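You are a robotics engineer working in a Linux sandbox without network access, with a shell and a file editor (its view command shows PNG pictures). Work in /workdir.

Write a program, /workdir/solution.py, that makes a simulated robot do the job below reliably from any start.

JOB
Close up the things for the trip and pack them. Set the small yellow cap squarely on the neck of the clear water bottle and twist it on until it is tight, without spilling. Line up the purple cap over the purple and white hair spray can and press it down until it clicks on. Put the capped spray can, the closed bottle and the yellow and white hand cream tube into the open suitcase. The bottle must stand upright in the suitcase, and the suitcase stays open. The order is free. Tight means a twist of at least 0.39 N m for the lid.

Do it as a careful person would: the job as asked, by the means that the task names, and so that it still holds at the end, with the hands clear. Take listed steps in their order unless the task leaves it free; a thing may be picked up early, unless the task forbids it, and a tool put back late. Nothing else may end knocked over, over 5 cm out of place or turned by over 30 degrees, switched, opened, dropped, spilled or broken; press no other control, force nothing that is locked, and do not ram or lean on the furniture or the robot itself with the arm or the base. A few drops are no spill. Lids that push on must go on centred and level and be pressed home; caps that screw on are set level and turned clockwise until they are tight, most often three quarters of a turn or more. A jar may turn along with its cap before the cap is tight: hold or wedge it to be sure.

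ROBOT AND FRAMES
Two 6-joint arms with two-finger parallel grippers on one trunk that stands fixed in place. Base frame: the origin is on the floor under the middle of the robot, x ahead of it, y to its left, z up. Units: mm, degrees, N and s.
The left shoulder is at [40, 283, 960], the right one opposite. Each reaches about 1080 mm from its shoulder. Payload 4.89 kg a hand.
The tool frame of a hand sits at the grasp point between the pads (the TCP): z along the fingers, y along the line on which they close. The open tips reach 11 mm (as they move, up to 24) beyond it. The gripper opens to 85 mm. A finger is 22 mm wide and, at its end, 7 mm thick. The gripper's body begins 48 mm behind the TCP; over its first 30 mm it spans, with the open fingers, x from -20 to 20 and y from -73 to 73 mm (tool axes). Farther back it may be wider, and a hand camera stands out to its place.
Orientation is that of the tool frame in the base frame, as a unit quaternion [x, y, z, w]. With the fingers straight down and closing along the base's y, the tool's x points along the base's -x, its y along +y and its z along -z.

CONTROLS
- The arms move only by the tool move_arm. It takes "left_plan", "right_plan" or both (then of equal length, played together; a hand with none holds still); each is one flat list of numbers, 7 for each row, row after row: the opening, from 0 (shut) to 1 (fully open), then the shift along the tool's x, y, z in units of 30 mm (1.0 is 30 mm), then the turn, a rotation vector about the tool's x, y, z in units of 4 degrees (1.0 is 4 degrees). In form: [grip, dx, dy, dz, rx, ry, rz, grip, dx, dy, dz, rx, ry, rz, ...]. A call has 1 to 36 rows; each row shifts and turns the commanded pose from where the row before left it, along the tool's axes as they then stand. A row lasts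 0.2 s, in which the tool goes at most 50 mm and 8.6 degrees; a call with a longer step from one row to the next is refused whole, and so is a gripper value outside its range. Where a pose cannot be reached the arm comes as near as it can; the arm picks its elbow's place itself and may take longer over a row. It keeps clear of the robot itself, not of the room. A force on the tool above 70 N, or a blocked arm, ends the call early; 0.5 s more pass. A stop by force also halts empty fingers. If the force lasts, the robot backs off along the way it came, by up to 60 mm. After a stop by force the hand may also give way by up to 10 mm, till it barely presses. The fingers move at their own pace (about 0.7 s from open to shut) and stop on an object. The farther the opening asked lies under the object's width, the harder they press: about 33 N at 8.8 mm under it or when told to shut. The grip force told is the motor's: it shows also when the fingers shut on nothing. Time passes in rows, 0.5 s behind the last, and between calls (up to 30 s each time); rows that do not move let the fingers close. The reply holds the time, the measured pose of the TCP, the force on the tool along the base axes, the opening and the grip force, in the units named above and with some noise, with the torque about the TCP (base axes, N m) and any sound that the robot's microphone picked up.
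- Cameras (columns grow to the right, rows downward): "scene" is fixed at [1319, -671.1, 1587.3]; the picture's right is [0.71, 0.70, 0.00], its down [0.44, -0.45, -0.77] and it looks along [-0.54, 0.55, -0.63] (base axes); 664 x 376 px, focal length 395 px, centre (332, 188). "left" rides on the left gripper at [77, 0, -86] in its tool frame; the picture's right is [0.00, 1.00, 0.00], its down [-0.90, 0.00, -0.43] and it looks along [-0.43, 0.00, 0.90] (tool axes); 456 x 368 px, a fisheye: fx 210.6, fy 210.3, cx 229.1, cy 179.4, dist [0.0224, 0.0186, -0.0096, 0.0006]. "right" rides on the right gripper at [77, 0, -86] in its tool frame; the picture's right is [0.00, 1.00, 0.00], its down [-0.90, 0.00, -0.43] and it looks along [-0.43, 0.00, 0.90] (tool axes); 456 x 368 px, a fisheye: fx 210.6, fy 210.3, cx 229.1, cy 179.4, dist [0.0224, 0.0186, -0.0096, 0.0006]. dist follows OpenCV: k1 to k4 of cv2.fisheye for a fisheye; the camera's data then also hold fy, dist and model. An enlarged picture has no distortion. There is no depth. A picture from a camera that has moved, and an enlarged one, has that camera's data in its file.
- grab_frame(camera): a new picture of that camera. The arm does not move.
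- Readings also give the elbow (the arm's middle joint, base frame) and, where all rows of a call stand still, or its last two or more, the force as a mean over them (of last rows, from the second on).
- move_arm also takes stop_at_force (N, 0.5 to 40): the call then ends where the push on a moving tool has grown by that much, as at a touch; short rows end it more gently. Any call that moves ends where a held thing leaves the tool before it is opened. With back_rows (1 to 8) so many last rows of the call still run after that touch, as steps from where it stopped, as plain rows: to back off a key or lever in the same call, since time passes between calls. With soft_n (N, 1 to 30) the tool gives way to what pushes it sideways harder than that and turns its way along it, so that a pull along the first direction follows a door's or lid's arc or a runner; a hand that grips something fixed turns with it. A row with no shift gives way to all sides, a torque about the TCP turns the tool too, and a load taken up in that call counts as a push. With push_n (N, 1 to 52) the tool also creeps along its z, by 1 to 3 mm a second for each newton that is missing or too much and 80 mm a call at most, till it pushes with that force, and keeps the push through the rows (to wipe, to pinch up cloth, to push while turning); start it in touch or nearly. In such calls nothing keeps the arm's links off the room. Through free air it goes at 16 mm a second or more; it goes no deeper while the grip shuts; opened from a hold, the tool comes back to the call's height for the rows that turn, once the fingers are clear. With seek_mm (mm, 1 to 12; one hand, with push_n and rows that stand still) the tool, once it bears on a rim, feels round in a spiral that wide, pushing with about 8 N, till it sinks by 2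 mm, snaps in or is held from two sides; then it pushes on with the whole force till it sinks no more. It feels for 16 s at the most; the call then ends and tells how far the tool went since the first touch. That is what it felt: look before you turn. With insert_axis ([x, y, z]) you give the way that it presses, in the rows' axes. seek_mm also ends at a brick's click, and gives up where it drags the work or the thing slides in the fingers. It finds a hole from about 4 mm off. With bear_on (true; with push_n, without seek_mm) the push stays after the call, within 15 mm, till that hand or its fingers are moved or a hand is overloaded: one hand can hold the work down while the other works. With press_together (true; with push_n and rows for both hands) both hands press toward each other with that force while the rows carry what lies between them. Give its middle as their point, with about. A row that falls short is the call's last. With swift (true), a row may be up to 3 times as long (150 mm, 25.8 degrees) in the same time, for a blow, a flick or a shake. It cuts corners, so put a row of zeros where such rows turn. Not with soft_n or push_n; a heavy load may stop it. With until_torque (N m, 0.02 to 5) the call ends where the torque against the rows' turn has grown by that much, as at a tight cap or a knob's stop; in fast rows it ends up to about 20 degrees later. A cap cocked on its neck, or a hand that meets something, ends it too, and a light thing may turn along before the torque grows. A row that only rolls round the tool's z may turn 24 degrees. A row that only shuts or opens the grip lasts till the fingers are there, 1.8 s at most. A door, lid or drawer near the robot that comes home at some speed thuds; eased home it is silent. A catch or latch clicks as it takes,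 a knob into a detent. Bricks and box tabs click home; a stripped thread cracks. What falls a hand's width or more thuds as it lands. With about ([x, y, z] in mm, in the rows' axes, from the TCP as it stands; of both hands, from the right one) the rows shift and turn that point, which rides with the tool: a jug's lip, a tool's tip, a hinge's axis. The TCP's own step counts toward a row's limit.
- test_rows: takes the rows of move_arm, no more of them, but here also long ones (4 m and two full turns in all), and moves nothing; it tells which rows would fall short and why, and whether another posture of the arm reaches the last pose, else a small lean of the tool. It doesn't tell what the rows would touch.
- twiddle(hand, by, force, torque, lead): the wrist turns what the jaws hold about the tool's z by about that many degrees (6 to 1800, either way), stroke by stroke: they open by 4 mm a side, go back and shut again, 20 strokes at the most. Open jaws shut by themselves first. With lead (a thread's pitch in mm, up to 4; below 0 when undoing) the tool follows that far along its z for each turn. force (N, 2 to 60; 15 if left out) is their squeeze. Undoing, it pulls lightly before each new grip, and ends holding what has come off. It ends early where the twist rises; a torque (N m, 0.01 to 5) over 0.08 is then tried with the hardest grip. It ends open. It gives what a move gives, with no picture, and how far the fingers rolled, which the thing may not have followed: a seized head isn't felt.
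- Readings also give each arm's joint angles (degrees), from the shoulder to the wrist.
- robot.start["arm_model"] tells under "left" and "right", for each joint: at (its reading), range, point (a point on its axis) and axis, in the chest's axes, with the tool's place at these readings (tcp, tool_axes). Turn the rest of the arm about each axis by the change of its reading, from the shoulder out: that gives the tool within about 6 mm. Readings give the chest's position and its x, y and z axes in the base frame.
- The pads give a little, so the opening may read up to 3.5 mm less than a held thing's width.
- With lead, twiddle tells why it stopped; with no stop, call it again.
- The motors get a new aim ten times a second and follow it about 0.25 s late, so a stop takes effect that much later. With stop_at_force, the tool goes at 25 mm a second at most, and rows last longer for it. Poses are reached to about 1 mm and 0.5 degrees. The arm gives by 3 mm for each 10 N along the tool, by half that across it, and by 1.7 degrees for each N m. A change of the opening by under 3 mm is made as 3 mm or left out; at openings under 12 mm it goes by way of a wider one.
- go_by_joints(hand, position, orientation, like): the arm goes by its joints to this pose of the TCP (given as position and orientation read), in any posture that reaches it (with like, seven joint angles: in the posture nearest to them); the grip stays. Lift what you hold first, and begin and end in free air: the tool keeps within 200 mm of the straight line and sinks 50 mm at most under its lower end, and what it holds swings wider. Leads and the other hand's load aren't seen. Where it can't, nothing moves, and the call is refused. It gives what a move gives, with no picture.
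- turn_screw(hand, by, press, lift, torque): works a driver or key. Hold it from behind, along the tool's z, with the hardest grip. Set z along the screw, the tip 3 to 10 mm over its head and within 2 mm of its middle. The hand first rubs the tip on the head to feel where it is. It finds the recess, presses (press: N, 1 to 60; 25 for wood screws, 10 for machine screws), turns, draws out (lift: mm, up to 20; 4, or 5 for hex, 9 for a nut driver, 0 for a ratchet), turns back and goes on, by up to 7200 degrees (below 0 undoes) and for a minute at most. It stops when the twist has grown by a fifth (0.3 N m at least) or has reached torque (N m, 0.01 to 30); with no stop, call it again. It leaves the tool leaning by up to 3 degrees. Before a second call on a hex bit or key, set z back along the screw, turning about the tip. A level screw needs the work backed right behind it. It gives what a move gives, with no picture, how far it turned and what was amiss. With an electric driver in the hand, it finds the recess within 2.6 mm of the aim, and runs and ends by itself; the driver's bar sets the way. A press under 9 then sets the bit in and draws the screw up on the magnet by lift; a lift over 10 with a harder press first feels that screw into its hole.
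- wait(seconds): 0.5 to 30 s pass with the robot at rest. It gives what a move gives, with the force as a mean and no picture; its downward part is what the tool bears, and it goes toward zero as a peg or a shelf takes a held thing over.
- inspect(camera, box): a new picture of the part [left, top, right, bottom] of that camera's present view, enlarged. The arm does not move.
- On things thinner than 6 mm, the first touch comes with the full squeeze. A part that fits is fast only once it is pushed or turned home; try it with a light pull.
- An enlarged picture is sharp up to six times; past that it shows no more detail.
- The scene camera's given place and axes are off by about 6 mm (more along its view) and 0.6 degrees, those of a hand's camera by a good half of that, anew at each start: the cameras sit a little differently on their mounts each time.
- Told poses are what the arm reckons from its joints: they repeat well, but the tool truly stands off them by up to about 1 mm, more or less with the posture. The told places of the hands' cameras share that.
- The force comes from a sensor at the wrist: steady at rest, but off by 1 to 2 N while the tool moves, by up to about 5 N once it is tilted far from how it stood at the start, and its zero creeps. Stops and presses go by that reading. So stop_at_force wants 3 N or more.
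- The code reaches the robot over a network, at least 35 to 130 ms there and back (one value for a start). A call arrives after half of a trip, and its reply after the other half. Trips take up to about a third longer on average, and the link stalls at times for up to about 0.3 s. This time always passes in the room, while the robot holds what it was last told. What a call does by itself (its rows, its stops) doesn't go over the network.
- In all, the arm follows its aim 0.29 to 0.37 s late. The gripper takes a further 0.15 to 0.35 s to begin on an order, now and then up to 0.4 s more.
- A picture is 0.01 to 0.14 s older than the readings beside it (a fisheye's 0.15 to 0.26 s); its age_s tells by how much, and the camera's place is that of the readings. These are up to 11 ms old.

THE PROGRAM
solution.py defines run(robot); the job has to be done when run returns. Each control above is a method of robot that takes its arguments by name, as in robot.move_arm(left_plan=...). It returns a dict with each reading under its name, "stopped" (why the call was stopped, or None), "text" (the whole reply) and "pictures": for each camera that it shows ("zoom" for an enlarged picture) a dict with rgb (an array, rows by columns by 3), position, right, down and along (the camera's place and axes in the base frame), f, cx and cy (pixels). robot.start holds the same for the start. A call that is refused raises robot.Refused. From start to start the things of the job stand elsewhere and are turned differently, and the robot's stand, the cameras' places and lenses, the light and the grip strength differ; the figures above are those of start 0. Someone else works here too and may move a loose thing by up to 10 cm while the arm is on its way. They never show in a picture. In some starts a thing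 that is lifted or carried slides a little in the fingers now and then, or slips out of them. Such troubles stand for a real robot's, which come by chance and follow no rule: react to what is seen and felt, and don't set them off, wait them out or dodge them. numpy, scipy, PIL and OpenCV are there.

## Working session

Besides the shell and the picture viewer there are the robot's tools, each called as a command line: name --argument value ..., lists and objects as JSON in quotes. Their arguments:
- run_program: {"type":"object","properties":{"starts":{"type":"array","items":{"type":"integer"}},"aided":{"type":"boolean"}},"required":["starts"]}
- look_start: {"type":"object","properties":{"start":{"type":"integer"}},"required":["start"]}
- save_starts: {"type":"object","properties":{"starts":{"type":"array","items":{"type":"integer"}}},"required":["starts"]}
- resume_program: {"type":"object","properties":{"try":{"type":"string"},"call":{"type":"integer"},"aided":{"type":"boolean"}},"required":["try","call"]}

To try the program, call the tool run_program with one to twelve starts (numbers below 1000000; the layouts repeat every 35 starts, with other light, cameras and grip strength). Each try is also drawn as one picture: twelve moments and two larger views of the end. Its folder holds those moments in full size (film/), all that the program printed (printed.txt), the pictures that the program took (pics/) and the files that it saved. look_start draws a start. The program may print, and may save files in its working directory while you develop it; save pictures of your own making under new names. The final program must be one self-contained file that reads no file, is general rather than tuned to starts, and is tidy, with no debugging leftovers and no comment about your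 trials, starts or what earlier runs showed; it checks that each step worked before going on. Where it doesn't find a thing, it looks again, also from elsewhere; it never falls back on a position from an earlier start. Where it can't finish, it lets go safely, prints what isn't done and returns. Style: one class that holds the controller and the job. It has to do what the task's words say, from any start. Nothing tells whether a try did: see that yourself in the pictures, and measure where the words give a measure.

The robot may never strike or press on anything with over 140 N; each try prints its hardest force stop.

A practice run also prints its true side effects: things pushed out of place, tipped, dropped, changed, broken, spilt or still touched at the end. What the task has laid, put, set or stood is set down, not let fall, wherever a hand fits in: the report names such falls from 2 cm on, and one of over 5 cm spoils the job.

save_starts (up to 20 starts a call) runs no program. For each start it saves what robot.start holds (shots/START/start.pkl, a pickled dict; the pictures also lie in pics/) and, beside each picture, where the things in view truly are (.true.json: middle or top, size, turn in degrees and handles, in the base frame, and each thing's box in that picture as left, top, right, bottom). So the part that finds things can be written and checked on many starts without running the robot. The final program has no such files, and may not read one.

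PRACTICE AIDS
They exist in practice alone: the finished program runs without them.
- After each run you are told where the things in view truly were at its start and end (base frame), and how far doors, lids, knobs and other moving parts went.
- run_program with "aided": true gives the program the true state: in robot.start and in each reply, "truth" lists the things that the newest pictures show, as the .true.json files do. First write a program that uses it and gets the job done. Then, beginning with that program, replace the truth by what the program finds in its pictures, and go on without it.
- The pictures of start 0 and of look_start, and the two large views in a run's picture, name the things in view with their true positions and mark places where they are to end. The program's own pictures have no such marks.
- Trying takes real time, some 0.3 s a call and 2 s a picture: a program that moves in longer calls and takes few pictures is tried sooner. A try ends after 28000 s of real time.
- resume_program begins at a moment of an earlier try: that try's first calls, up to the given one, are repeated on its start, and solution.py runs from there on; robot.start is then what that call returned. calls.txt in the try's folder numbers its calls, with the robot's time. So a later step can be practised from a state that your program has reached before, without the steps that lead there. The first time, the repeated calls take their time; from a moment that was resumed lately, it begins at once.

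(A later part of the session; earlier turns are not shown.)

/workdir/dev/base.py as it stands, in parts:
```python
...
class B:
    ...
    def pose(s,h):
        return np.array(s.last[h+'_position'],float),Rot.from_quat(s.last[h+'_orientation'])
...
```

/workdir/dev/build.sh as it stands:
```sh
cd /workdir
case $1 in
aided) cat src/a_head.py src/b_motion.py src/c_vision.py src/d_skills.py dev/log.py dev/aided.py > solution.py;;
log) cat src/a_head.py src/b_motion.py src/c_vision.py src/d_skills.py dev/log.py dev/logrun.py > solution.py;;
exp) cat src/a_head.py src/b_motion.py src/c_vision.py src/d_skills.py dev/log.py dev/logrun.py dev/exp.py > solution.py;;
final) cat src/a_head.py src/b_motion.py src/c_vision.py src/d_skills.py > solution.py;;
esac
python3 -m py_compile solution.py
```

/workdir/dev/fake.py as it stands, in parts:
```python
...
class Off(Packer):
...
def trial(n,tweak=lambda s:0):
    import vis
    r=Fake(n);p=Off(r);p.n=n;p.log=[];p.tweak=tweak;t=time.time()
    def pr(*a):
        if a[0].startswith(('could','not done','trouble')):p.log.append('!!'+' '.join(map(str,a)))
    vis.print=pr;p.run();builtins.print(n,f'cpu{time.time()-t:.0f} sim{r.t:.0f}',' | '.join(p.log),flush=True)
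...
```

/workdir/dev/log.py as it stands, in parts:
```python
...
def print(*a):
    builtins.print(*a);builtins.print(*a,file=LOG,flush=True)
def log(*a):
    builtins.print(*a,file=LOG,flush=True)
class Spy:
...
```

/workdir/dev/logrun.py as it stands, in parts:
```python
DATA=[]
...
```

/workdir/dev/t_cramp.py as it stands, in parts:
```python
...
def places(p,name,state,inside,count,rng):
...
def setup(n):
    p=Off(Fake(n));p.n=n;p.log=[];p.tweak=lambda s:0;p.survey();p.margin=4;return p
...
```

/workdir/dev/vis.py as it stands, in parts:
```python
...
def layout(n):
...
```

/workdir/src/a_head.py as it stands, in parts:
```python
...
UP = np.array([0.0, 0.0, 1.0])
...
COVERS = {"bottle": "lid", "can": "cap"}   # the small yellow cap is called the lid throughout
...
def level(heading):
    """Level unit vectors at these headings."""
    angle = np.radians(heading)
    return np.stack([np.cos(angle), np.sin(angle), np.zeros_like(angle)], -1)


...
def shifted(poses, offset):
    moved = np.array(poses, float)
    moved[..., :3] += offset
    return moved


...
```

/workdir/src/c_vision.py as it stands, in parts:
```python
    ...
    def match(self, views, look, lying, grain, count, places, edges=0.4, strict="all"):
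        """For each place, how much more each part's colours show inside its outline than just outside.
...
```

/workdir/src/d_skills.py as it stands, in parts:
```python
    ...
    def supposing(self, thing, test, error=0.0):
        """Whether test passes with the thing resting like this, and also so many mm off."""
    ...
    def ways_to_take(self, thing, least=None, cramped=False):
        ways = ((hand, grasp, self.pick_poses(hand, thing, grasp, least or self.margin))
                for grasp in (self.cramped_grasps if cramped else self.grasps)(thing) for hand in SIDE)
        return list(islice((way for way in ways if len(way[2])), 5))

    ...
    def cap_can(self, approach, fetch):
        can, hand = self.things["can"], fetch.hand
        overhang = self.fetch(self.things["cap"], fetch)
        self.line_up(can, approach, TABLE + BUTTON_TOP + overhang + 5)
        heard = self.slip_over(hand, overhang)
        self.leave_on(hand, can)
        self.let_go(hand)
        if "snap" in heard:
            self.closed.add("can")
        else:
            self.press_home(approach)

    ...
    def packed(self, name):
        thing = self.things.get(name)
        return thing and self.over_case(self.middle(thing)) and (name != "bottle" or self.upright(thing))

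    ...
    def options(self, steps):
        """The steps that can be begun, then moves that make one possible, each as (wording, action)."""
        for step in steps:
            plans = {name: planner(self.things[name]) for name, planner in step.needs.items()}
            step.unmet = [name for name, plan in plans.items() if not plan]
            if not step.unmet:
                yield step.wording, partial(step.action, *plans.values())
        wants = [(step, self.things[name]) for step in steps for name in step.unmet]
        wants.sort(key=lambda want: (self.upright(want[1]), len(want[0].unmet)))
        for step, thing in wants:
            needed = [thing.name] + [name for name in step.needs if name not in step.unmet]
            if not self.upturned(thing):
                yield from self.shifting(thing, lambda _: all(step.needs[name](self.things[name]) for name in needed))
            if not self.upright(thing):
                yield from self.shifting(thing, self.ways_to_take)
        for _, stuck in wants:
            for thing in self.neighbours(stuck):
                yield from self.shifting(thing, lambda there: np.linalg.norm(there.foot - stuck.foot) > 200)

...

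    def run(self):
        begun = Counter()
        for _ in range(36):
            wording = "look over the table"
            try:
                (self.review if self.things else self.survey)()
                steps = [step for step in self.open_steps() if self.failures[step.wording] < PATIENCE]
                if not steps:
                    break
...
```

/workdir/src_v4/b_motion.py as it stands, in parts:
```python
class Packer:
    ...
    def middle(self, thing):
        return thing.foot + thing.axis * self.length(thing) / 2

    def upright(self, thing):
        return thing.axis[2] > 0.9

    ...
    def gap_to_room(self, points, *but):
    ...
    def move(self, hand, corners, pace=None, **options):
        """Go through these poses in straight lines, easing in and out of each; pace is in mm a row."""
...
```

```bash
cd /workdir && python3 - <<'EOF'
import sys;sys.path.insert(0,'dev');from sub import *
sub(D,"""            if not self.upright(thing):
                yield from""","""            if not (self.upright(thing) and self.ways_to_take(thing)):
                yield from""")
EOF
cat > dev/t_drop.py <<'EOF'
# whole job offline with one thing dropped somewhere cramped: t_drop.py seed count
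from t_cramp import *
if sys.argv[1]=='251':
    def tw(s): s.things['cap'].foot=np.array([843.,-46,780])
    trial(6,tw);sys.exit()
rng=np.random.default_rng(int(sys.argv[1]))
K=[('cap','up',0),('cap','side',0),('cap','down',0),('lid','up',0),('lid','down',0),('tube','side',0),('can','side',0),('bottle','side',0),('bottle','side',1),('cap','up',1)]
for i in range(int(sys.argv[2])):
    name,state,inside=K[(i+int(sys.argv[1]))%len(K)];n=int(rng.choice([1,2,6,7,10,16,22]));p=setup(n);p.margin=10
    cov={name} if name in COVERS else set();p.covered=cov
    for th in places(p,name,state,inside,60,rng):
        if p.supposing(th,lambda t:not p.ways_to_take(t) and p.ways_to_take(t,None,True)):break
    def tw(s):
        s.things[name]=th
        for c in cov:s.covered.add(c);s.closed.add(c);del s.things[COVERS[c]]
    print(name,state,inside,np.round(p.middle(th)),end=' ');trial(n,tw)
EOF
(timeout 560 python3 dev/t_drop.py 5 5 > /tmp/a.txt 2>&1 &); timeout 100 python3 dev/t_drop.py 251; timeout 450 python3 dev/t_drop.py 0 5; cat /tmp/a.txt
```

```text
6 cpu16 sim221 tube:r104/40 h92>60@994,-179 | bottle:l92/62 h-12>-36@672,-169 | SCREW320 | bottle:r208/50 h12>-0@1043,-399 | !!could not plan the next step: found no way to go on | !!could not plan the next step: found no way to go on | cap:r26/-38.0 h132>180@809,-4 | CAPl | can:r143/50 h24>6@956,-275
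cap up 0 [ 764. -377.  802.] 16 cpu7 sim212 tube:r104/40 h68>60@970,-103 | cap:r26/-52.0 h144>-96@619,-209 | CAPl | can:r108/55 h36>56@996,-247 | SCREW320 | bottle:r208/50 h12>0@1044,-399
cap side 0 [761. -58. 804.] 10 cpu34 sim232 SCREW320 | bottle:r208/50 h12>-0@1043,-399 | cap:l26/-90.0 h-157>-24@732,-60 | cap:r26/45 h156>12@752,-62 | CAPl | can:r108/55 h24>68@1003,-214 | tube:r104/40 h-11>0@959,-298
cap down 0 [ 758. -149.  802.] 22 cpu9 sim228 tube:r104/25 h125>12@916,-98 | SCREW320 | bottle:r208/50 h12>-0@1044,-399 | cap:l17/-135 h-0>96@675,-136 | cap:r26/45 h-84>12@668,-118 | CAPl | can:r108/55 h24>56@996,-228
lid up 0 [ 749. -132.  786.] 22 cpu6 sim204 tube:r104/25 h125>12@916,-98 | CAPl | can:r108/55 h-12>56@996,-247 | lid:r15/-20.0 h-72>-132@729,-232 | SCREW320 | bottle:r208/50 h12>-0@1044,-399
lid down 0 [ 670. -100.  786.] 22 cpu11 sim229 tube:r104/25 h125>12@916,-98 | CAPl | can:r108/55 h-12>56@996,-247 | lid:r-2/135 h84>24@638,-36 | lid:l15/-52 h-148>36@630,-53 | SCREW320 | bottle:r208/50 h12>-0@1044,-399
tube side 0 [860. 313. 801.] 10 cpu8 sim204 CAPl | can:r108/55 h36>68@1003,-248 | SCREW320 | bottle:r208/50 h12>-0@1043,-399 | tube:l38/-62 h82>72@763,398 | tube:r104/50 h64>8@963,-137
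can side 0 [692. 410. 804.] 16 cpu9 sim179 tube:r104/50 h60>60@996,-104 | SCREW320 | bottle:r208/50 h12>0@1044,-399 | can:l85/60 h-72>24@670,497 | can:l143/50 h24>-28@896,-97
```

```bash
cd /workdir && python3 - <<'EOF'
import sys;sys.path.insert(0,'dev');from sub import *
sub(D,"""            self.closed.add("can")
        self.move(hand, shifted(self.pose[hand], 50 * UP), pace=18)""","""            self.closed.add("can")
        self.opening[hand] = 30.0
        self.move(hand, shifted(self.pose[hand], 50 * UP), pace=18)""")
EOF
cat /tmp/a.txt | tail -2; cat > dev/t_moved.py <<'EOF'
from vis import *
import glob,re
for d in sorted(glob.glob('runs/02[23478]_*')):
    n=int(d.split('start')[1]);L=layout(n);seen=set();out=[]
    for l in open(d+'/log.txt'):
        m=re.match(r'  find (\w+) v(\d+) s=([\d.]+) at \[\s*([-\d.]+)\s+([-\d.]+).*moved ([-\d.]+)',l)
        if l.startswith('could not'):out.append('|'+l.split(':')[-1].strip()[:14] if 'left the' not in l else '|slip')
        if not m:continue
        k,v,s,x,y,mv=m.groups();s=float(s)
        if k not in seen:
            seen.add(k);e=np.hypot(float(x)-L[k][0],float(y)-L[k][1])
            if e>18:out.append(f'first {k} off {e:.0f} s{s}')
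        elif float(mv)>25 and s>.25 and '|slip' not in out:out.append(f'{k} v{v} moved {mv} s{s}')
    if [o for o in out if o[0]!='|']:print(d[5:],out[:7])
EOF
python3 dev/t_moved.py
```

```text
tube side 0 [860. 313. 801.] 10 cpu8 sim204 CAPl | can:r108/55 h36>68@1003,-248 | SCREW320 | bottle:r208/50 h12>-0@1043,-399 | tube:l38/-62 h82>72@763,398 | tube:r104/50 h64>8@963,-137
can side 0 [692. 410. 804.] 16 cpu9 sim179 tube:r104/50 h60>60@996,-104 | SCREW320 | bottle:r208/50 h12>0@1044,-399 | can:l85/60 h-72>24@670,497 | can:l143/50 h24>-28@896,-97
028_start250 ['first lid off 557 s0.43', '|the tube is no', '|the tube is no', 'lid v12 moved 561.5 s0.35', '|the bottle is ', '|the bottle is ', '|slip']
```

```bash
cd /workdir && cat > dev/t_drop2.py <<'EOF'
# like t_drop but verbose on planning time: t_drop2.py name state inside seed count
from t_cramp import *
name,state,inside=sys.argv[1],sys.argv[2],int(sys.argv[3]);rng=np.random.default_rng(int(sys.argv[4]))
PS=Off.plan_shift
def ps(s,t,w):
    t0=time.time();r=PS(s,t,w)
    if time.time()-t0>8:builtins.print(f'   [shift {t.name} {"ok" if r else "none"} {time.time()-t0:.0f}s m{s.margin}]',flush=True)
    return r
Off.plan_shift=ps
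for i in range(int(sys.argv[5])):
    n=int(rng.choice([1,2,6,7,10,16,22]));p=setup(n);p.margin=10
    cov={name} if name in COVERS else set();p.covered=cov
    for th in places(p,name,state,inside,60,rng):
        if p.supposing(th,lambda t:not p.ways_to_take(t) and p.ways_to_take(t,None,True)):break
    def tw(s):
        s.things[name]=th
        for c in cov:s.covered.add(c);s.closed.add(c);del s.things[COVERS[c]]
    builtins.print(name,state,inside,np.round(p.middle(th)),round(th.yaw),flush=True);trial(n,tw)
EOF
(timeout 400 python3 dev/t_drop2.py bottle side 1 1 4 > /tmp/a.txt 2>&1 &); timeout 400 python3 dev/t_drop2.py bottle side 0 1 4 | cut -c1-400; sleep 5; cut -c1-400 /tmp/a.txt
```

```text
bottle side 0 [743. -28. 812.] -132
7 cpu7 sim145 tube:r104/50 h97>68@987,-114 | CAPl | bottle:r92/62 h-140>74@1001,-205 | can:r143/50 h36>0@947,-301
bottle side 0 [936. 367. 812.] 32
   [shift bottle none 130s m10.0]
7 cpu138 sim181 tube:r104/50 h97>68@987,-114 | CAPl | can:r108/55 h36>72@991,-201 | bottle:l92/90.0 h32>-24@760,276 | bottle:l92/62 h-24>-0@672,304 | bottle:r208/50 h36>-4@1006,-339
bottle side 0 [627. 376. 812.] -126
16 cpu4 sim145 tube:r104/40 h68>36@995,-101 | CAPl | can:r108/55 h36>56@996,-247 | bottle:r92/-62 h54>-102@938,-281
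bottle side 0 [763. 194. 812.] 63
7 cpu6 sim163 tube:r104/50 h97>68@987,-114 | CAPl | can:r108/55 h60>72@991,-201 | bottle:l92/62 h63>-12@700,109 | bottle:r208/50 h36>-4@1006,-339
bottle side 1 [1048. -208.  818.] -158
7 cpu21 sim176 tube:r104/50 h97>66@992,-119 | CAPl | can:r143/50 h36>-0@1066,-303 | !!could not plan the next step: found no way to go on | bottle:r120/52.0 h-158>-96@732,-175 | bottle:r92/62 h-96>72@991,-202
bottle side 1 [ 980. -100.  818.] -101
   [shift bottle ok 10s m4.0]
7 cpu32 sim187 tube:r104/50 h97>40@1048,-182 | CAPl | can:r108/55 h36>46@1060,-266 | !!could not plan the next step: found no way to go on | !!could not plan the next step: found no way to go on | bottle:r60/52.0 h-109>180@813,108 | bottle:r92/62 h172>76@97bottle bottle side 1 [1057. -319.  818.] -2
   [shift bottle ok 10s m10.0]
6 cpu18 sim175 tube:r104/40 h92>0@959,-159 | CAPl | can:r143/50 h36>-8@1065,-414 | bottle:r92/110.0 h-10>-120@733,-311 | bottle:r92/62 h-120>70@1008,-244
bottle side 1 [1050. -167.  818.] 62
22 cpu18 sim165 tube:r104/25 h125>12@916,-98 | CAPl | can:r108/55 h24>84@940,-191 | !!could not plan the next step: found no way to go on | !!could not plan the next step: found no way to go on | bottle:r60/128.0 h70>96@704,-259 | bottle:r92/62 h104>74@989,-259
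```

```bash
cd /workdir; cp dev/exp.py dev/exp_lay.py; cat > dev/exp.py <<'EOF'
# experiment: each thing is once believed 40-100 mm from where it is, as if someone had just moved it
class Exp(Logged):
    def options(s,steps):
        s.done=getattr(s,'done',set())
        o=next(super().options(steps),None)
        if not o: return
        names=[n for n in s.things if n in o[0].split() and n not in s.done and not s.packed(n)]
        if names:
            n=names[0];t=s.things[n];old=t.foot.copy()
            for k in range(25):
                off=s.random.uniform(40,100)*level(np.array(s.random.uniform(0,360)))
                t.foot=old+off
                if s.gap_to_room(t.foot[None]+[[0,0,10],[0,0,90]],n).min()>60 and KDTree(s.bare_table).query(t.foot)[0]<40:
                    s.berths={};o2=next(super().options(steps),None)
                    if o2 and o2[0]==o[0]:
                        s.done.add(n);print('EXP moved',n,np.round(-off));yield o2;return
            t.foot=old
        yield o
def run(robot):
    try: Exp(Spy(robot)).run()
    finally: pickle.dump(DATA,open('data.pkl','wb'))
EOF
cat > dev/t_exp.py <<'EOF'
from fake import *
import fake,vis
src2=open('dev/exp.py').read().split('def run(')[0].replace('Logged','fake.Off')
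g=vars(vis);g['fake']=fake;exec(src2,g);fake.Off=g['Exp'];trial(7)
EOF
timeout 300 python3 dev/t_exp.py; bash dev/build.sh exp
```

```text
7 cpu5 sim181 tube:r104/50 h97>68@987,-114 | CAPl | can:r108/55 h0>72@991,-201 | SCREW320 | bottle:r208/50 h12>-4@1006,-339
```

run_program --starts '[250,7,16,22,26]'

```text
start 250: the program ran to its end; ended at 736 s after 374 calls; force stops 0; side effects: none; picture: runs/032_start250/film.png
truly, at the start (base frame, mm): water bottle middle [732.0, -49.0, 886.0], turned 107.0 degrees; hair spray can middle [712.0, 114.0, 857.0], turned -82.0 degrees; weekend case top [1100.0, -200.0, 786.0], turned 0.0 degrees; hand cream tube middle [681.0, 323.0, 850.0], turned -156.0 degrees; hair spray button middle [712.0, 114.0, 931.0], slid to -0.0 (shut 0.0, open 3.0)
truly, at the end (base frame, mm): water bottle middle [1019.0, -352.0, 892.0], turned 54.0 degrees; hair spray can middle [1014.0, -226.0, 863.0], turned -100.0 degrees; weekend case top [1100.0, -200.0, 786.0], turned 0.0 degrees; hand cream tube middle [1016.0, -113.0, 856.0], turned 98.0 degrees
truly, parts that move: hair spray button slides from 0 (shut) to 3 (open) mm: -0 at the start, -0 to -0 on the way, -0 at the end; left hasp turns from 0 (shut) to 100 (open) degrees: 100 at the start, 100 to 100 on the way, 100 at the end; right hasp turns from 0 (shut) to 100 (open) degrees: 100 at the start, 100 to 100 on the way, 100 at the end; right table drawer slides from 0 (shut) to 340 (open) mm: -0 at the start, -0 to -0 on the way, -0 at the end; middle table drawer slides from 0 (shut) to 340 (open) mm: 0 at the start, 0 to 0 on the way, 0 at the end; iron heat dial turns from 0 (shut) to 270 (open) degrees: 0 at the start, 0 to 0 on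 the way, 0 at the end; case lid turns from 0 (shut) to 102 (open) degrees: 102 at the start, 102 to 102 on the way, 102 at the end; water mister trigger turns from 0 (shut) to 20 (open) degrees: -0 at the start, -0 to -0 on the way, -0 at the end
EXP moved tube [-28.  73.  -0.]
next: pack the tube
could not pack the tube: the tube is not where it was
next: pack the tube
next: move the cap to a better place
EXP moved cap [13. 38. -0.]
next: put the cap on the can
could not put the cap on the can: the cap is not where it was
EXP moved can [56. 81. -0.]
next: put the cap on the can
could not put the cap on the can: the top of the can is not where it was
next: put the cap on the can
next: pack the can
EXP moved bottle [24. 85. -0.]
next: screw the lid on the bottle
could not screw the lid on the bottle: the bottle is not where it was
EXP moved lid [-37. -16.  -0.]
next: screw the lid on the bottle
could not screw the lid on the bottle: the lid is not where it was
next: screw the lid on the bottle
the lid is tight with a twist of 0.59 N m
next: pack the bottle
the job is done

start 7: the program ran to its end; ended at 619 s after 310 calls; force stops 0; side effects: none; picture: runs/032_start7/film.png
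truly, at the start (base frame, mm): water bottle middle [650.0, -138.0, 886.0], turned -123.0 degrees; hair spray can middle [838.0, 205.0, 857.0], turned 48.0 degrees; weekend case top [1038.0, -189.0, 786.0], turned 4.0 degrees; hand cream tube middle [666.0, 296.0, 850.0], turned 7.0 degrees; hair spray button middle [838.0, 205.0, 931.0], slid to -0.0 (shut 0.0, open 3.0); lid middle [690.0, -230.0, 786.0], turned 0.0 degrees; right hasp middle [843.0, -362.0, 873.0], turned to 100.0 degrees (shut 0.0, open 100.0); wash bag middle [750.0, -480.0, 822.0]; left hasp middle [822.0, -43.0, 873.0], turned to 100.0 degrees (shut 0.0, open 100.0)
truly, at the end (base frame, mm): water bottle middle [1017.0, -339.0, 892.0], turned -86.0 degrees; hair spray can middle [977.0, -124.0, 863.0], turned 121.0 degrees; weekend case top [1038.0, -189.0, 786.0], turned 4.0 degrees; hand cream tube middle [965.0, -39.0, 856.0], turned -10.0 degrees
truly, parts that move: hair spray button slides from 0 (shut) to 3 (open) mm: -0 at the start, -0 to -0 on the way, -0 at the end; right hasp turns from 0 (shut) to 100 (open) degrees: 100 at the start, 100 to 100 on the way, 100 at the end; left hasp turns from 0 (shut) to 100 (open) degrees: 100 at the start, 100 to 100 on the way, 100 at the end; right table drawer slides from 0 (shut) to 340 (open) mm: -0 at the start, -0 to -0 on the way, -0 at the end; middle table drawer slides from 0 (shut) to 340 (open) mm: 0 at the start, 0 to 0 on the way, 0 at the end; iron heat dial turns from 0 (shut) to 270 (open) degrees: 0 at the start, 0 to 0 on the way, 0 at the end; water mister trigger turns from 0 (shut) to 20 (open) degrees: -0 at the start, -0 to -0 on the way, -0 at the end; case lid turns from 0 (shut) to 102 (open) degrees: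 102 at the start, 102 to 102 on the way, 102 at the end
EXP moved tube [-15. -65.  -0.]
next: pack the tube
could not pack the tube: the tube is not where it was
EXP moved cap [  1. -61.  -0.]
next: put the cap on the can
could not put the cap on the can: the cap is not where it was
next: screw the lid on the bottle
the lid is tight with a twist of 0.60 N m
EXP moved bottle [-72.   1.  -0.]
next: pack the bottle
could not pack the bottle: the bottle is not where it was
next: pack the bottle
next: pack the tube
EXP moved can [-12.  41.  -0.]
next: put the cap on the can
could not put the cap on the can: the top of the can is not where it was
next: put the cap on the can
next: pack the can
the job is done

start 16: the program ran to its end; ended at 740 s after 371 calls; force stops 0; side effects: none; picture: runs/032_start16/film.png
truly, at the start (base frame, mm): water bottle middle [706.0, -143.0, 886.0], turned 47.0 degrees; hair spray can middle [591.0, 79.0, 857.0], turned 42.0 degrees; weekend case top [1000.0, -250.0, 786.0], turned 0.0 degrees; hand cream tube middle [654.0, 325.0, 850.0], turned -30.0 degrees; hair spray button middle [591.0, 79.0, 931.0], slid to -0.0 (shut 0.0, open 3.0); lid middle [640.0, -280.0, 786.0], turned 0.0 degrees; right hasp middle [794.0, -410.0, 873.0], turned to 100.0 degrees (shut 0.0, open 100.0)
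truly, at the end (base frame, mm): water bottle middle [923.0, -394.0, 892.0], turned -84.0 degrees; hair spray can middle [990.0, -245.0, 863.0], turned 48.0 degrees; weekend case top [1000.0, -250.0, 786.0], turned 0.0 degrees; hand cream tube middle [1000.0, -139.0, 856.0], turned -58.0 degrees; wash bag middle [700.0, -530.0, 822.0]; right hasp middle [794.0, -410.0, 873.0], turned to 100.0 degrees (shut 0.0, open 100.0)
truly, parts that move: hair spray button slides from 0 (shut) to 3 (open) mm: -0 at the start, -0 to -0 on the way, -0 at the end; right hasp turns from 0 (shut) to 100 (open) degrees: 100 at the start, 100 to 100 on the way, 100 at the end; left hasp turns from 0 (shut) to 100 (open) degrees: 100 at the start, 100 to 100 on the way, 100 at the end; iron heat dial turns from 0 (shut) to 270 (open) degrees: 0 at the start, 0 to 0 on the way, 0 at the end; case lid turns from 0 (shut) to 102 (open) degrees: 102 at the start, 102 to 102 on the way, 102 at the end; right table drawer slides from 0 (shut) to 340 (open) mm: -0 at the start, -0 to -0 on the way, -0 at the end; water mister trigger turns from 0 (shut) to 20 (open) degrees: -0 at the start, -0 to -0 on the way, -0 at the end; desk fan vanes turns from 0 (shut) to 180 (open) degrees: 0 at the start, 0 to 0 on the way, 0 at the end
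EXP moved tube [-32.  31.  -0.]
next: pack the tube
could not pack the tube: the tube is not where it was
EXP moved cap [45. 56. -0.]
next: put the cap on the can
could not put the cap on the can: the cap is not where it was
next: pack the tube
EXP moved can [-39.  14.  -0.]
next: put the cap on the can
could not put the cap on the can: the top of the can is not where it was
next: put the cap on the can
next: pack the can
next: move the bottle to a better place
EXP moved bottle [27. 47. -0.]
next: screw the lid on the bottle
could not screw the lid on the bottle: the bottle is not where it was
EXP moved lid [-60.  30.  -0.]
next: screw the lid on the bottle
could not screw the lid on the bottle: the lid is not where it was
next: screw the lid on the bottle
the lid is tight with a twist of 0.61 N m
next: pack the bottle
the job is done

start 22: the program ran to its end; ended at 972 s after 486 calls; force stops 0; side effects: none; picture: runs/032_start22/film.png
truly, at the start (base frame, mm): water bottle middle [624.0, -173.0, 886.0], turned -128.0 degrees; hair spray can middle [786.0, 77.0, 857.0], turned -46.0 degrees; weekend case top [1000.0, -250.0, 786.0], turned 0.0 degrees; hand cream tube middle [640.0, 183.0, 850.0], turned -137.0 degrees; hair spray button middle [786.0, 77.0, 931.0], slid to -0.0 (shut 0.0, open 3.0); right hasp middle [794.0, -410.0, 873.0], turned to 100.0 degrees (shut 0.0, open 100.0); lid middle [660.0, -20.0, 801.0], turned 0.0 degrees; lid middle [640.0, -280.0, 786.0], turned 0.0 degrees; wash bag middle [700.0, -530.0, 822.0]; left hasp middle [794.0, -90.0, 873.0], turned to 100.0 degrees (shut 0.0, open 100.0)
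truly, at the end (base frame, mm): water bottle middle [947.0, -397.0, 892.0], turned 147.0 degrees; hair spray can middle [991.0, -245.0, 863.0], turned 28.0 degrees; weekend case top [1000.0, -250.0, 786.0], turned 0.0 degrees; hand cream tube middle [914.0, -95.0, 856.0], turned -79.0 degrees; wash bag middle [700.0, -530.0, 822.0]; right hasp middle [794.0, -410.0, 873.0], turned to 100.0 degrees (shut 0.0, open 100.0)
truly, parts that move: hair spray button slides from 0 (shut) to 3 (open) mm: -0 at the start, -0 to -0 on the way, -0 at the end; right hasp turns from 0 (shut) to 100 (open) degrees: 100 at the start, 100 to 100 on the way, 100 at the end; left hasp turns from 0 (shut) to 100 (open) degrees: 100 at the start, 100 to 100 on the way, 100 at the end; right table drawer slides from 0 (shut) to 340 (open) mm: -0 at the start, -0 to -0 on the way, -0 at the end; iron heat dial turns from 0 (shut) to 270 (open) degrees: 0 at the start, 0 to 0 on the way, 0 at the end; case lid turns from 0 (shut) to 102 (open) degrees: 102 at the start, 102 to 102 on the way, 102 at the end; water mister trigger turns from 0 (shut) to 20 (open) degrees: -0 at the start, -0 to -0 on the way, -0 at the end; desk fan vanes turns from 0 (shut) to 180 (open) degrees: 0 at the start, 0 to 0 on the way, 0 at the end
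EXP moved tube [-12.  66.  -0.]
next: pack the tube
could not pack the tube: the tube is not where it was
EXP moved cap [ 11. -95.  -0.]
next: put the cap on the can
could not put the cap on the can: the cap is not where it was
next: pack the tube
EXP moved bottle [-76.  37.  -0.]
next: screw the lid on the bottle
could not screw the lid on the bottle: the bottle is not where it was
EXP moved can [ 24. -36.  -0.]
next: put the cap on the can
could not put the cap on the can: the top of the can is not where it was
EXP moved lid [-67.  -6.  -0.]
next: screw the lid on the bottle
could not screw the lid on the bottle: the lid is not where it was
next: put the cap on the can
next: pack the can
next: move the lid to a better place
next: move the lid to a better place
could not move the lid to a better place: the jaws missed the lid
next: move the lid to a better place
could not move the lid to a better place: no room to take the lid
next: move the lid to a better place
could not move the lid to a better place: no room to take the lid
next: move the lid to a better place
could not move the lid to a better place: no room to take the lid
next: move the lid to a better place
could not move the lid to a better place: no room to take the lid
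next: move the lid to a better place
could not move the lid to a better place: no room to take the lid
next: move the bottle to a better place
could not plan the next step: found no way to go on
next: screw the lid on the bottle
the lid is tight with a twist of 0.60 N m
next: pack the bottle
the job is done

start 26: the program ran to its end; ended at 1037 s after 472 calls; force stops 0; side effects: none; picture: runs/032_start26/film.png
truly, at the start (base frame, mm): water bottle middle [731.0, -362.0, 886.0], turned -44.0 degrees; hair spray can middle [711.0, 61.0, 857.0], turned -43.0 degrees; weekend case top [1050.0, -250.0, 786.0], turned 0.0 degrees; hand cream tube middle [750.0, 364.0, 850.0], turned 126.0 degrees; hair spray button middle [711.0, 61.0, 931.0], slid to -0.0 (shut 0.0, open 3.0); right hasp middle [844.0, -410.0, 873.0], turned to 100.0 degrees (shut 0.0, open 100.0); lid middle [690.0, -280.0, 786.0], turned 0.0 degrees
truly, at the end (base frame, mm): water bottle middle [1048.0, -406.0, 892.0], turned -55.0 degrees; hair spray can middle [1030.0, -246.0, 863.0], turned 18.0 degrees; weekend case top [1050.0, -250.0, 786.0], turned 0.0 degrees; hand cream tube middle [1013.0, -76.0, 856.0], turned -28.0 degrees
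truly, parts that move: hair spray button slides from 0 (shut) to 3 (open) mm: -0 at the start, -0 to -0 on the way, -0 at the end; right hasp turns from 0 (shut) to 100 (open) degrees: 100 at the start, 100 to 100 on the way, 100 at the end; left hasp turns from 0 (shut) to 100 (open) degrees: 100 at the start, 100 to 100 on the way, 100 at the end; iron heat dial turns from 0 (shut) to 270 (open) degrees: 0 at the start, 0 to 0 on the way, 0 at the end; right table drawer slides from 0 (shut) to 340 (open) mm: -0 at the start, -0 to -0 on the way, -0 at the end; case lid turns from 0 (shut) to 102 (open) degrees: 102 at the start, 102 to 102 on the way, 102 at the end; water mister trigger turns from 0 (shut) to 20 (open) degrees: -0 at the start, -0 to -0 on the way, -0 at the end; desk fan vanes turns from 0 (shut) to 180 (open) degrees: 0 at the start, 0 to 0 on the way, 0 at the end
EXP moved tube [89.  9. -0.]
next: pack the tube
could not pack the tube: the tube is not where it was
EXP moved cap [20. 86. -0.]
next: put the cap on the can
could not put the cap on the can: the cap is not where it was
next: pack the tube
could not pack the tube: the right arm stopped: stopped in row 10 (right hand): the held thing left the tool; the commanded pose is now the measured one
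EXP moved can [ 59. -47.  -0.]
next: put the cap on the can
could not put the cap on the can: the left arm stopped: stopped in row 6 (left hand): the force on the tool changed by as much as was asked; the commanded pose now lies on the row's line, as far along as the tool got
next: put the cap on the can
next: pack the can
EXP moved bottle [79. 10. -0.]
next: screw the lid on the bottle
could not screw the lid on the bottle: the bottle is not where it was
EXP moved lid [-53. -17.  -0.]
next: screw the lid on the bottle
could not screw the lid on the bottle: the lid is not where it was
next: screw the lid on the bottle
the lid is tight with a twist of 0.56 N m
next: pack the bottle
next: move the tube to a better place
could not move the tube to a better place: the left arm stopped: stopped in row 7 (left hand): the held thing left the tool; the commanded pose is now the measured one
trouble in clearing the left hand: the left arm stopped: stopped in row 5 (left hand): the held thing left the tool; the commanded pose is now the measured one
trouble in clearing the left hand: the tube slipped out
next: move the tube to a better place
next: move the tube to a better place
next: pack the tube
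the job is done
```

```bash
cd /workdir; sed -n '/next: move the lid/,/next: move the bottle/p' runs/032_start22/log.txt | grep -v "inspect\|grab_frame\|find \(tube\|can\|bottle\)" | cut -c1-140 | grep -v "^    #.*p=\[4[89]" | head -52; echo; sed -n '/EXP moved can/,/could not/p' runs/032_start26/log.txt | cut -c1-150
```

```text
next: move the lid to a better place
  plan right 15 -90.0 [ 642. -282.  811. -143.    0.] [ 620. -284.  811.  -24.    0.]
    #289 591.8 r n=30  p=[642.6, -283.3, 950.1] F=[0.6, 0.6, -0.3] Tz=-0.02 w=45.6 g=0.0 q7=143.6 
  find lid v1 LYING s=0.49 at [ 647. -279.  796.] yaw 32 moved 14.6 
    #291 596.0 r n=3 {'stop_at_force': 15} p=[642.3, -281.7, 891.4] F=[1.0, -0.3, 0.1] Tz=-0.01 w=45.6 g=0.0 q7=144.1 
  find lid v1 LYING s=0.57 at [ 647. -276.  796.] yaw 34 moved 2.5 
  find lid v2 LYING s=0.52 at [ 646. -277.  796.] yaw 37 moved 1.3 
    #293 600.9 r n=9 {'stop_at_force': 15} p=[652.3, -270.9, 810.8] F=[0.6, -0.1, 0.0] Tz=-0.01 w=45.6 g=0.1 q7=144.3 
    #294 602.8 r n=1  p=[652.3, -270.9, 810.9] F=[0.8, 0.3, 0.0] Tz=-0.01 w=30.0 g=35.2 q7=144.3 
    #295 605.0 r n=7  p=[652.9, -272.0, 840.9] F=[1.0, 0.0, -0.6] Tz=-0.02 w=30.0 g=34.3 q7=143.5 
    #296 611.6 r n=29  p=[619.5, -284.0, 841.4] F=[1.1, -0.1, -0.2] Tz=-0.02 w=30.0 g=34.7 q7=24.1 
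    #297 615.8 r n=23 {'stop_at_force': 4.0} p=[619.9, -283.9, 810.7] F=[-0.3, 0.4, 0.8] Tz=-0.02 w=30.0 g=35.1 q7=24.2 ['touch']
    #298 617.2 r n=1  p=[619.8, -283.9, 810.7] F=[0.4, 0.0, 0.4] Tz=-0.02 w=45.9 g=0.1 q7=24.2 
    #299 619.2 r n=6  p=[619.5, -283.8, 891.1] F=[0.8, 0.0, 0.0] Tz=-0.01 w=45.9 g=0.0 q7=24.2 
  find lid v6 LYING s=0.41 at [ 624. -297.  796.] yaw 201 moved 5.9 
next: move the lid to a better place
  plan left 15 -52 [ 607. -303.  808.   21.   38.] [ 608. -284.  804. -180.  -52.]
    #308 632.1 l n=24  p=[560.2, -320.3, 870.2] F=[-1.2, 0.0, -1.8] Tz=-0.04 w=61.6 g=0.0 q7=74.0 
  find lid v1 LYING s=0.39 at [ 619. -295.  796.] yaw 198 moved 5.3 
    #310 636.4 l n=8 {'stop_at_force': 15} p=[601.9, -300.9, 807.3] F=[-1.1, 0.0, -1.7] Tz=-0.03 w=61.6 g=0.0 q7=67.6 
    #311 638.3 l n=1  p=[601.5, -301.1, 807.7] F=[-1.3, -0.2, -1.2] Tz=-0.03 w=0.0 g=25.2 q7=67.6 
could not move the lid to a better place: the jaws missed the lid
    #312 wait {'seconds': 1.5}
  find lid v6 LYING s=0.41 at [ 626. -296.  796.] yaw 198 moved 7.1 
next: move the lid to a better place
  plan left 15 -52 [ 609. -302.  808.   18.   38.] [ 608. -284.  804. -180.  -52.]
    #321 656.0 l n=24  p=[562.9, -316.1, 869.3] F=[-1.3, -0.1, -1.6] Tz=-0.06 w=62.4 g=0.0 q7=71.0 
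  find lid v1 LYING s=0.41 at [ 620. -297.  796.] yaw 246 moved 9.5 
could not move the lid to a better place: no room to take the lid
    #323 wait {'seconds': 1.5}
  find lid v6 LYING s=0.39 at [ 625. -296.  796.] yaw 198 moved 8.7 
next: move the lid to a better place
  plan left 15 -52 [ 608. -302.  808.   18.   38.] [ 608. -284.  804. -180.  -52.]
    #332 673.3 l n=25  p=[562.0, -317.2, 871.3] F=[-1.4, -0.1, -1.6] Tz=-0.04 w=62.4 g=0.0 q7=70.8 
  find lid v1 LYING s=0.41 at [ 621. -296.  796.] yaw 246 moved 8.2 
could not move the lid to a better place: no room to take the lid
    #334 wait {'seconds': 1.5}
  find lid v6 LYING s=0.38 at [ 625. -296.  796.] yaw 199 moved 8.2 
next: move the lid to a better place
  plan left 15 -52 [ 607. -301.  808.   11.   38.] [ 608. -284.  804. -180.  -52.]
    #343 690.4 l n=23  p=[557.6, -309.0, 869.2] F=[-1.3, -0.3, -1.6] Tz=0.01 w=62.4 g=0.1 q7=60.9 
  find lid v1 LYING s=0.44 at [ 620. -294.  796.] yaw 242 moved 9.6 
could not move the lid to a better place: no room to take the lid
    #345 wait {'seconds': 1.5}
  find lid v6 LYING s=0.40 at [ 625. -296.  796.] yaw 198 moved 9.8 
next: move the lid to a better place
  plan left 15 -52 [ 608. -302.  808.   18.   38.] [ 608. -282.  804. -192.  -52.]
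    #354 707.4 l n=24  p=[560.5, -316.7, 869.0] F=[-1.1, 0.4, -1.8] Tz=-0.06 w=62.4 g=0.1 q7=70.8 
  find lid v1 LYING s=0.41 at [ 621. -296.  796.] yaw 246 moved 8.5 
could not move the lid to a better place: no room to take the lid
    #356 wait {'seconds': 1.5}
  find lid v6 LYING s=0.39 at [ 624. -296.  796.] yaw 198 moved 8.0 

EXP moved can [ 59. -47.  -0.]
next: put the cap on the can
    #124 253.5 l n=1  p=[489.9, 398.4, 1199.9] F=[-1.1, -0.2, 0.3] Tz=0.04 w=78.4 g=0.0 q7=-46.2 
    #125 257.7 l n=17  p=[707.6, -23.0, 962.2] F=[0.4, 0.2, -0.2] Tz=0.02 w=78.4 g=0.1 q7=0.5 
    #126 inspect {'camera': 'left', 'box': [194, 115, 267, 190]}
  find cap v1 s=0.69 at [709. -22. 802.] yaw 0 moved 1.8 
    #127 261.1 l n=3 {'stop_at_force': 15} p=[710.4, -23.0, 902.5] F=[0.3, -0.2, -0.3] Tz=0.0 w=78.4 g=0.1 q7=0.4 
    #128 inspect {'camera': 'left', 'box': [184, 119, 280, 215]}
  find cap v1 s=0.69 at [709. -21. 802.] yaw 0 moved 0.5 
  find cap v2 s=0.69 at [709. -21. 802.] yaw 0 moved 0.3 
    #129 264.2 l n=8 {'stop_at_force': 15} p=[709.3, -21.5, 868.7] F=[0.2, -0.1, 1.7] Tz=-0.01 w=78.4 g=1.0 q7=0.8 ['touch']
could not put the cap on the can: the left arm stopped: stopped in row 6 (left hand): the force on the tool changed by as much as was asked; the comma
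```

```bash
cd /workdir && grep "find lid" runs/032_start22/log.txt | cut -c1-100 | sed -n '7,24p'; grep "find lid" runs/032_start22/log.txt | cut -c1-100 | tail -12; echo; grep -h -B1 "find \(lid\|cap\) v[0-9]* LYING" runs/02[5678]*/log.txt runs/032*/log.txt | grep -A1 "find \(lid\|cap\) v[0-9]* s=" | grep -v "^--" | paste - - | awk '$2==$(NF>20?$2:2) || 1' | sed -E 's/ +/ /g; s/at \[[^]]*\] yaw [-0-9]+ moved [-0-9.]+//g; s/find //g' | awk '$1==$4 && $2==$5{printf "%s %s %s/%s; ",$1,$2,$3,$7}'
```

```text
  find lid v1 s=0.70 at [ 640. -281.  786.] yaw 0 moved 0.5 
  find lid v2 s=0.71 at [ 640. -281.  786.] yaw 0 moved 0.4 
  find lid v6 s=0.33 at [ 641. -282.  786.] yaw 0 moved 1.6 
  find lid v6 s=0.48 at [ 640. -282.  786.] yaw 0 moved 0.2 
  find lid v1 s=0.00 at [ 701. -281.  786.] yaw 0 moved 7.7 
  find lid v6 s=0.48 at [ 641. -283.  786.] yaw 0 moved 67.0 
  find lid v12 s=0.51 at [ 641. -282.  786.] yaw 0 moved 66.6 
  find lid v12 LYING s=0.40 at [ 637. -284.  796.] yaw 253 moved 70.7 
  find lid v4 s=0.33 at [ 642. -281.  786.] yaw 0 moved 1.0 
  find lid v4 LYING s=0.39 at [ 646. -275.  796.] yaw 316 moved 20.1 
  find lid v6 LYING s=0.43 at [ 635. -286.  796.] yaw 25 moved 22.4 
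  find lid v6 LYING s=0.42 at [ 635. -286.  796.] yaw 29 moved 0.9 
  find lid v1 LYING s=0.49 at [ 647. -279.  796.] yaw 32 moved 14.6 
  find lid v1 LYING s=0.57 at [ 647. -276.  796.] yaw 34 moved 2.5 
  find lid v2 LYING s=0.52 at [ 646. -277.  796.] yaw 37 moved 1.3 
  find lid v6 LYING s=0.41 at [ 624. -297.  796.] yaw 201 moved 5.9 
  find lid v1 LYING s=0.39 at [ 619. -295.  796.] yaw 198 moved 5.3 
  find lid v6 LYING s=0.41 at [ 626. -296.  796.] yaw 198 moved 7.1 
  find lid v6 LYING s=0.39 at [ 624. -296.  796.] yaw 198 moved 8.0 
  find lid v1 LYING s=0.44 at [ 620. -294.  796.] yaw 242 moved 9.8 
  find lid v6 LYING s=0.40 at [ 625. -296.  796.] yaw 198 moved 9.8 
  find lid v6 LYING s=0.31 at [ 626. -296.  796.] yaw 206 moved 1.0 
  find lid v6 LYING s=0.36 at [ 626. -266.  796.] yaw 284 moved 34.4 
  find lid v12 s=0.55 at [ 635. -290.  786.] yaw 0 moved 16.5 
  find lid v12 LYING s=0.41 at [ 631. -285.  796.] yaw 293 moved 14.4 
  find lid v4 s=0.57 at [ 636. -289.  786.] yaw 0 moved 1.9 
  find lid v4 LYING s=0.62 at [ 637. -278.  796.] yaw 87 moved 17.3 
  find lid v1 s=0.66 at [ 635. -290.  786.] yaw 0 moved 1.4 
  find lid v1 s=0.69 at [ 635. -291.  786.] yaw 0 moved 0.2 
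  find lid v2 s=0.68 at [ 635. -290.  786.] yaw 0 moved 0.3 

lid v12 s=0.51/s=0.42; lid v4 s=0.52/s=0.59; lid v12 s=0.55/s=0.56; lid v4 s=0.58/s=0.63; lid v12 s=0.35/s=0.43; lid v4 s=0.55/s=0.56; cap v12 s=0.57/s=0.53; cap v4 s=0.62/s=0.54; cap v12 s=0.67/s=0.60; cap v4 s=0.65/s=0.64; lid v12 s=0.51/s=0.42; lid v4 s=0.58/s=0.61; cap v12 s=0.66/s=0.57; cap v4 s=0.64/s=0.54; lid v12 s=0.51/s=0.40; lid v4 s=0.33/s=0.39; lid v12 s=0.55/s=0.41; lid v4 s=0.57/s=0.62; cap v12 s=0.55/s=0.55; cap v4 s=0.61/s=0.56; lid v12 s=0.48/s=0.44; lid v4 s=0.57/s=0.62; cap v12 s=0.63/s=0.60; cap v4 s=0.63/s=0.61; lid v12 s=0.54/s=0.50; lid v4 s=0.54/s=0.58; cap v12 s=0.60/s=0.56; cap v4 s=0.63/s=0.55; 
```

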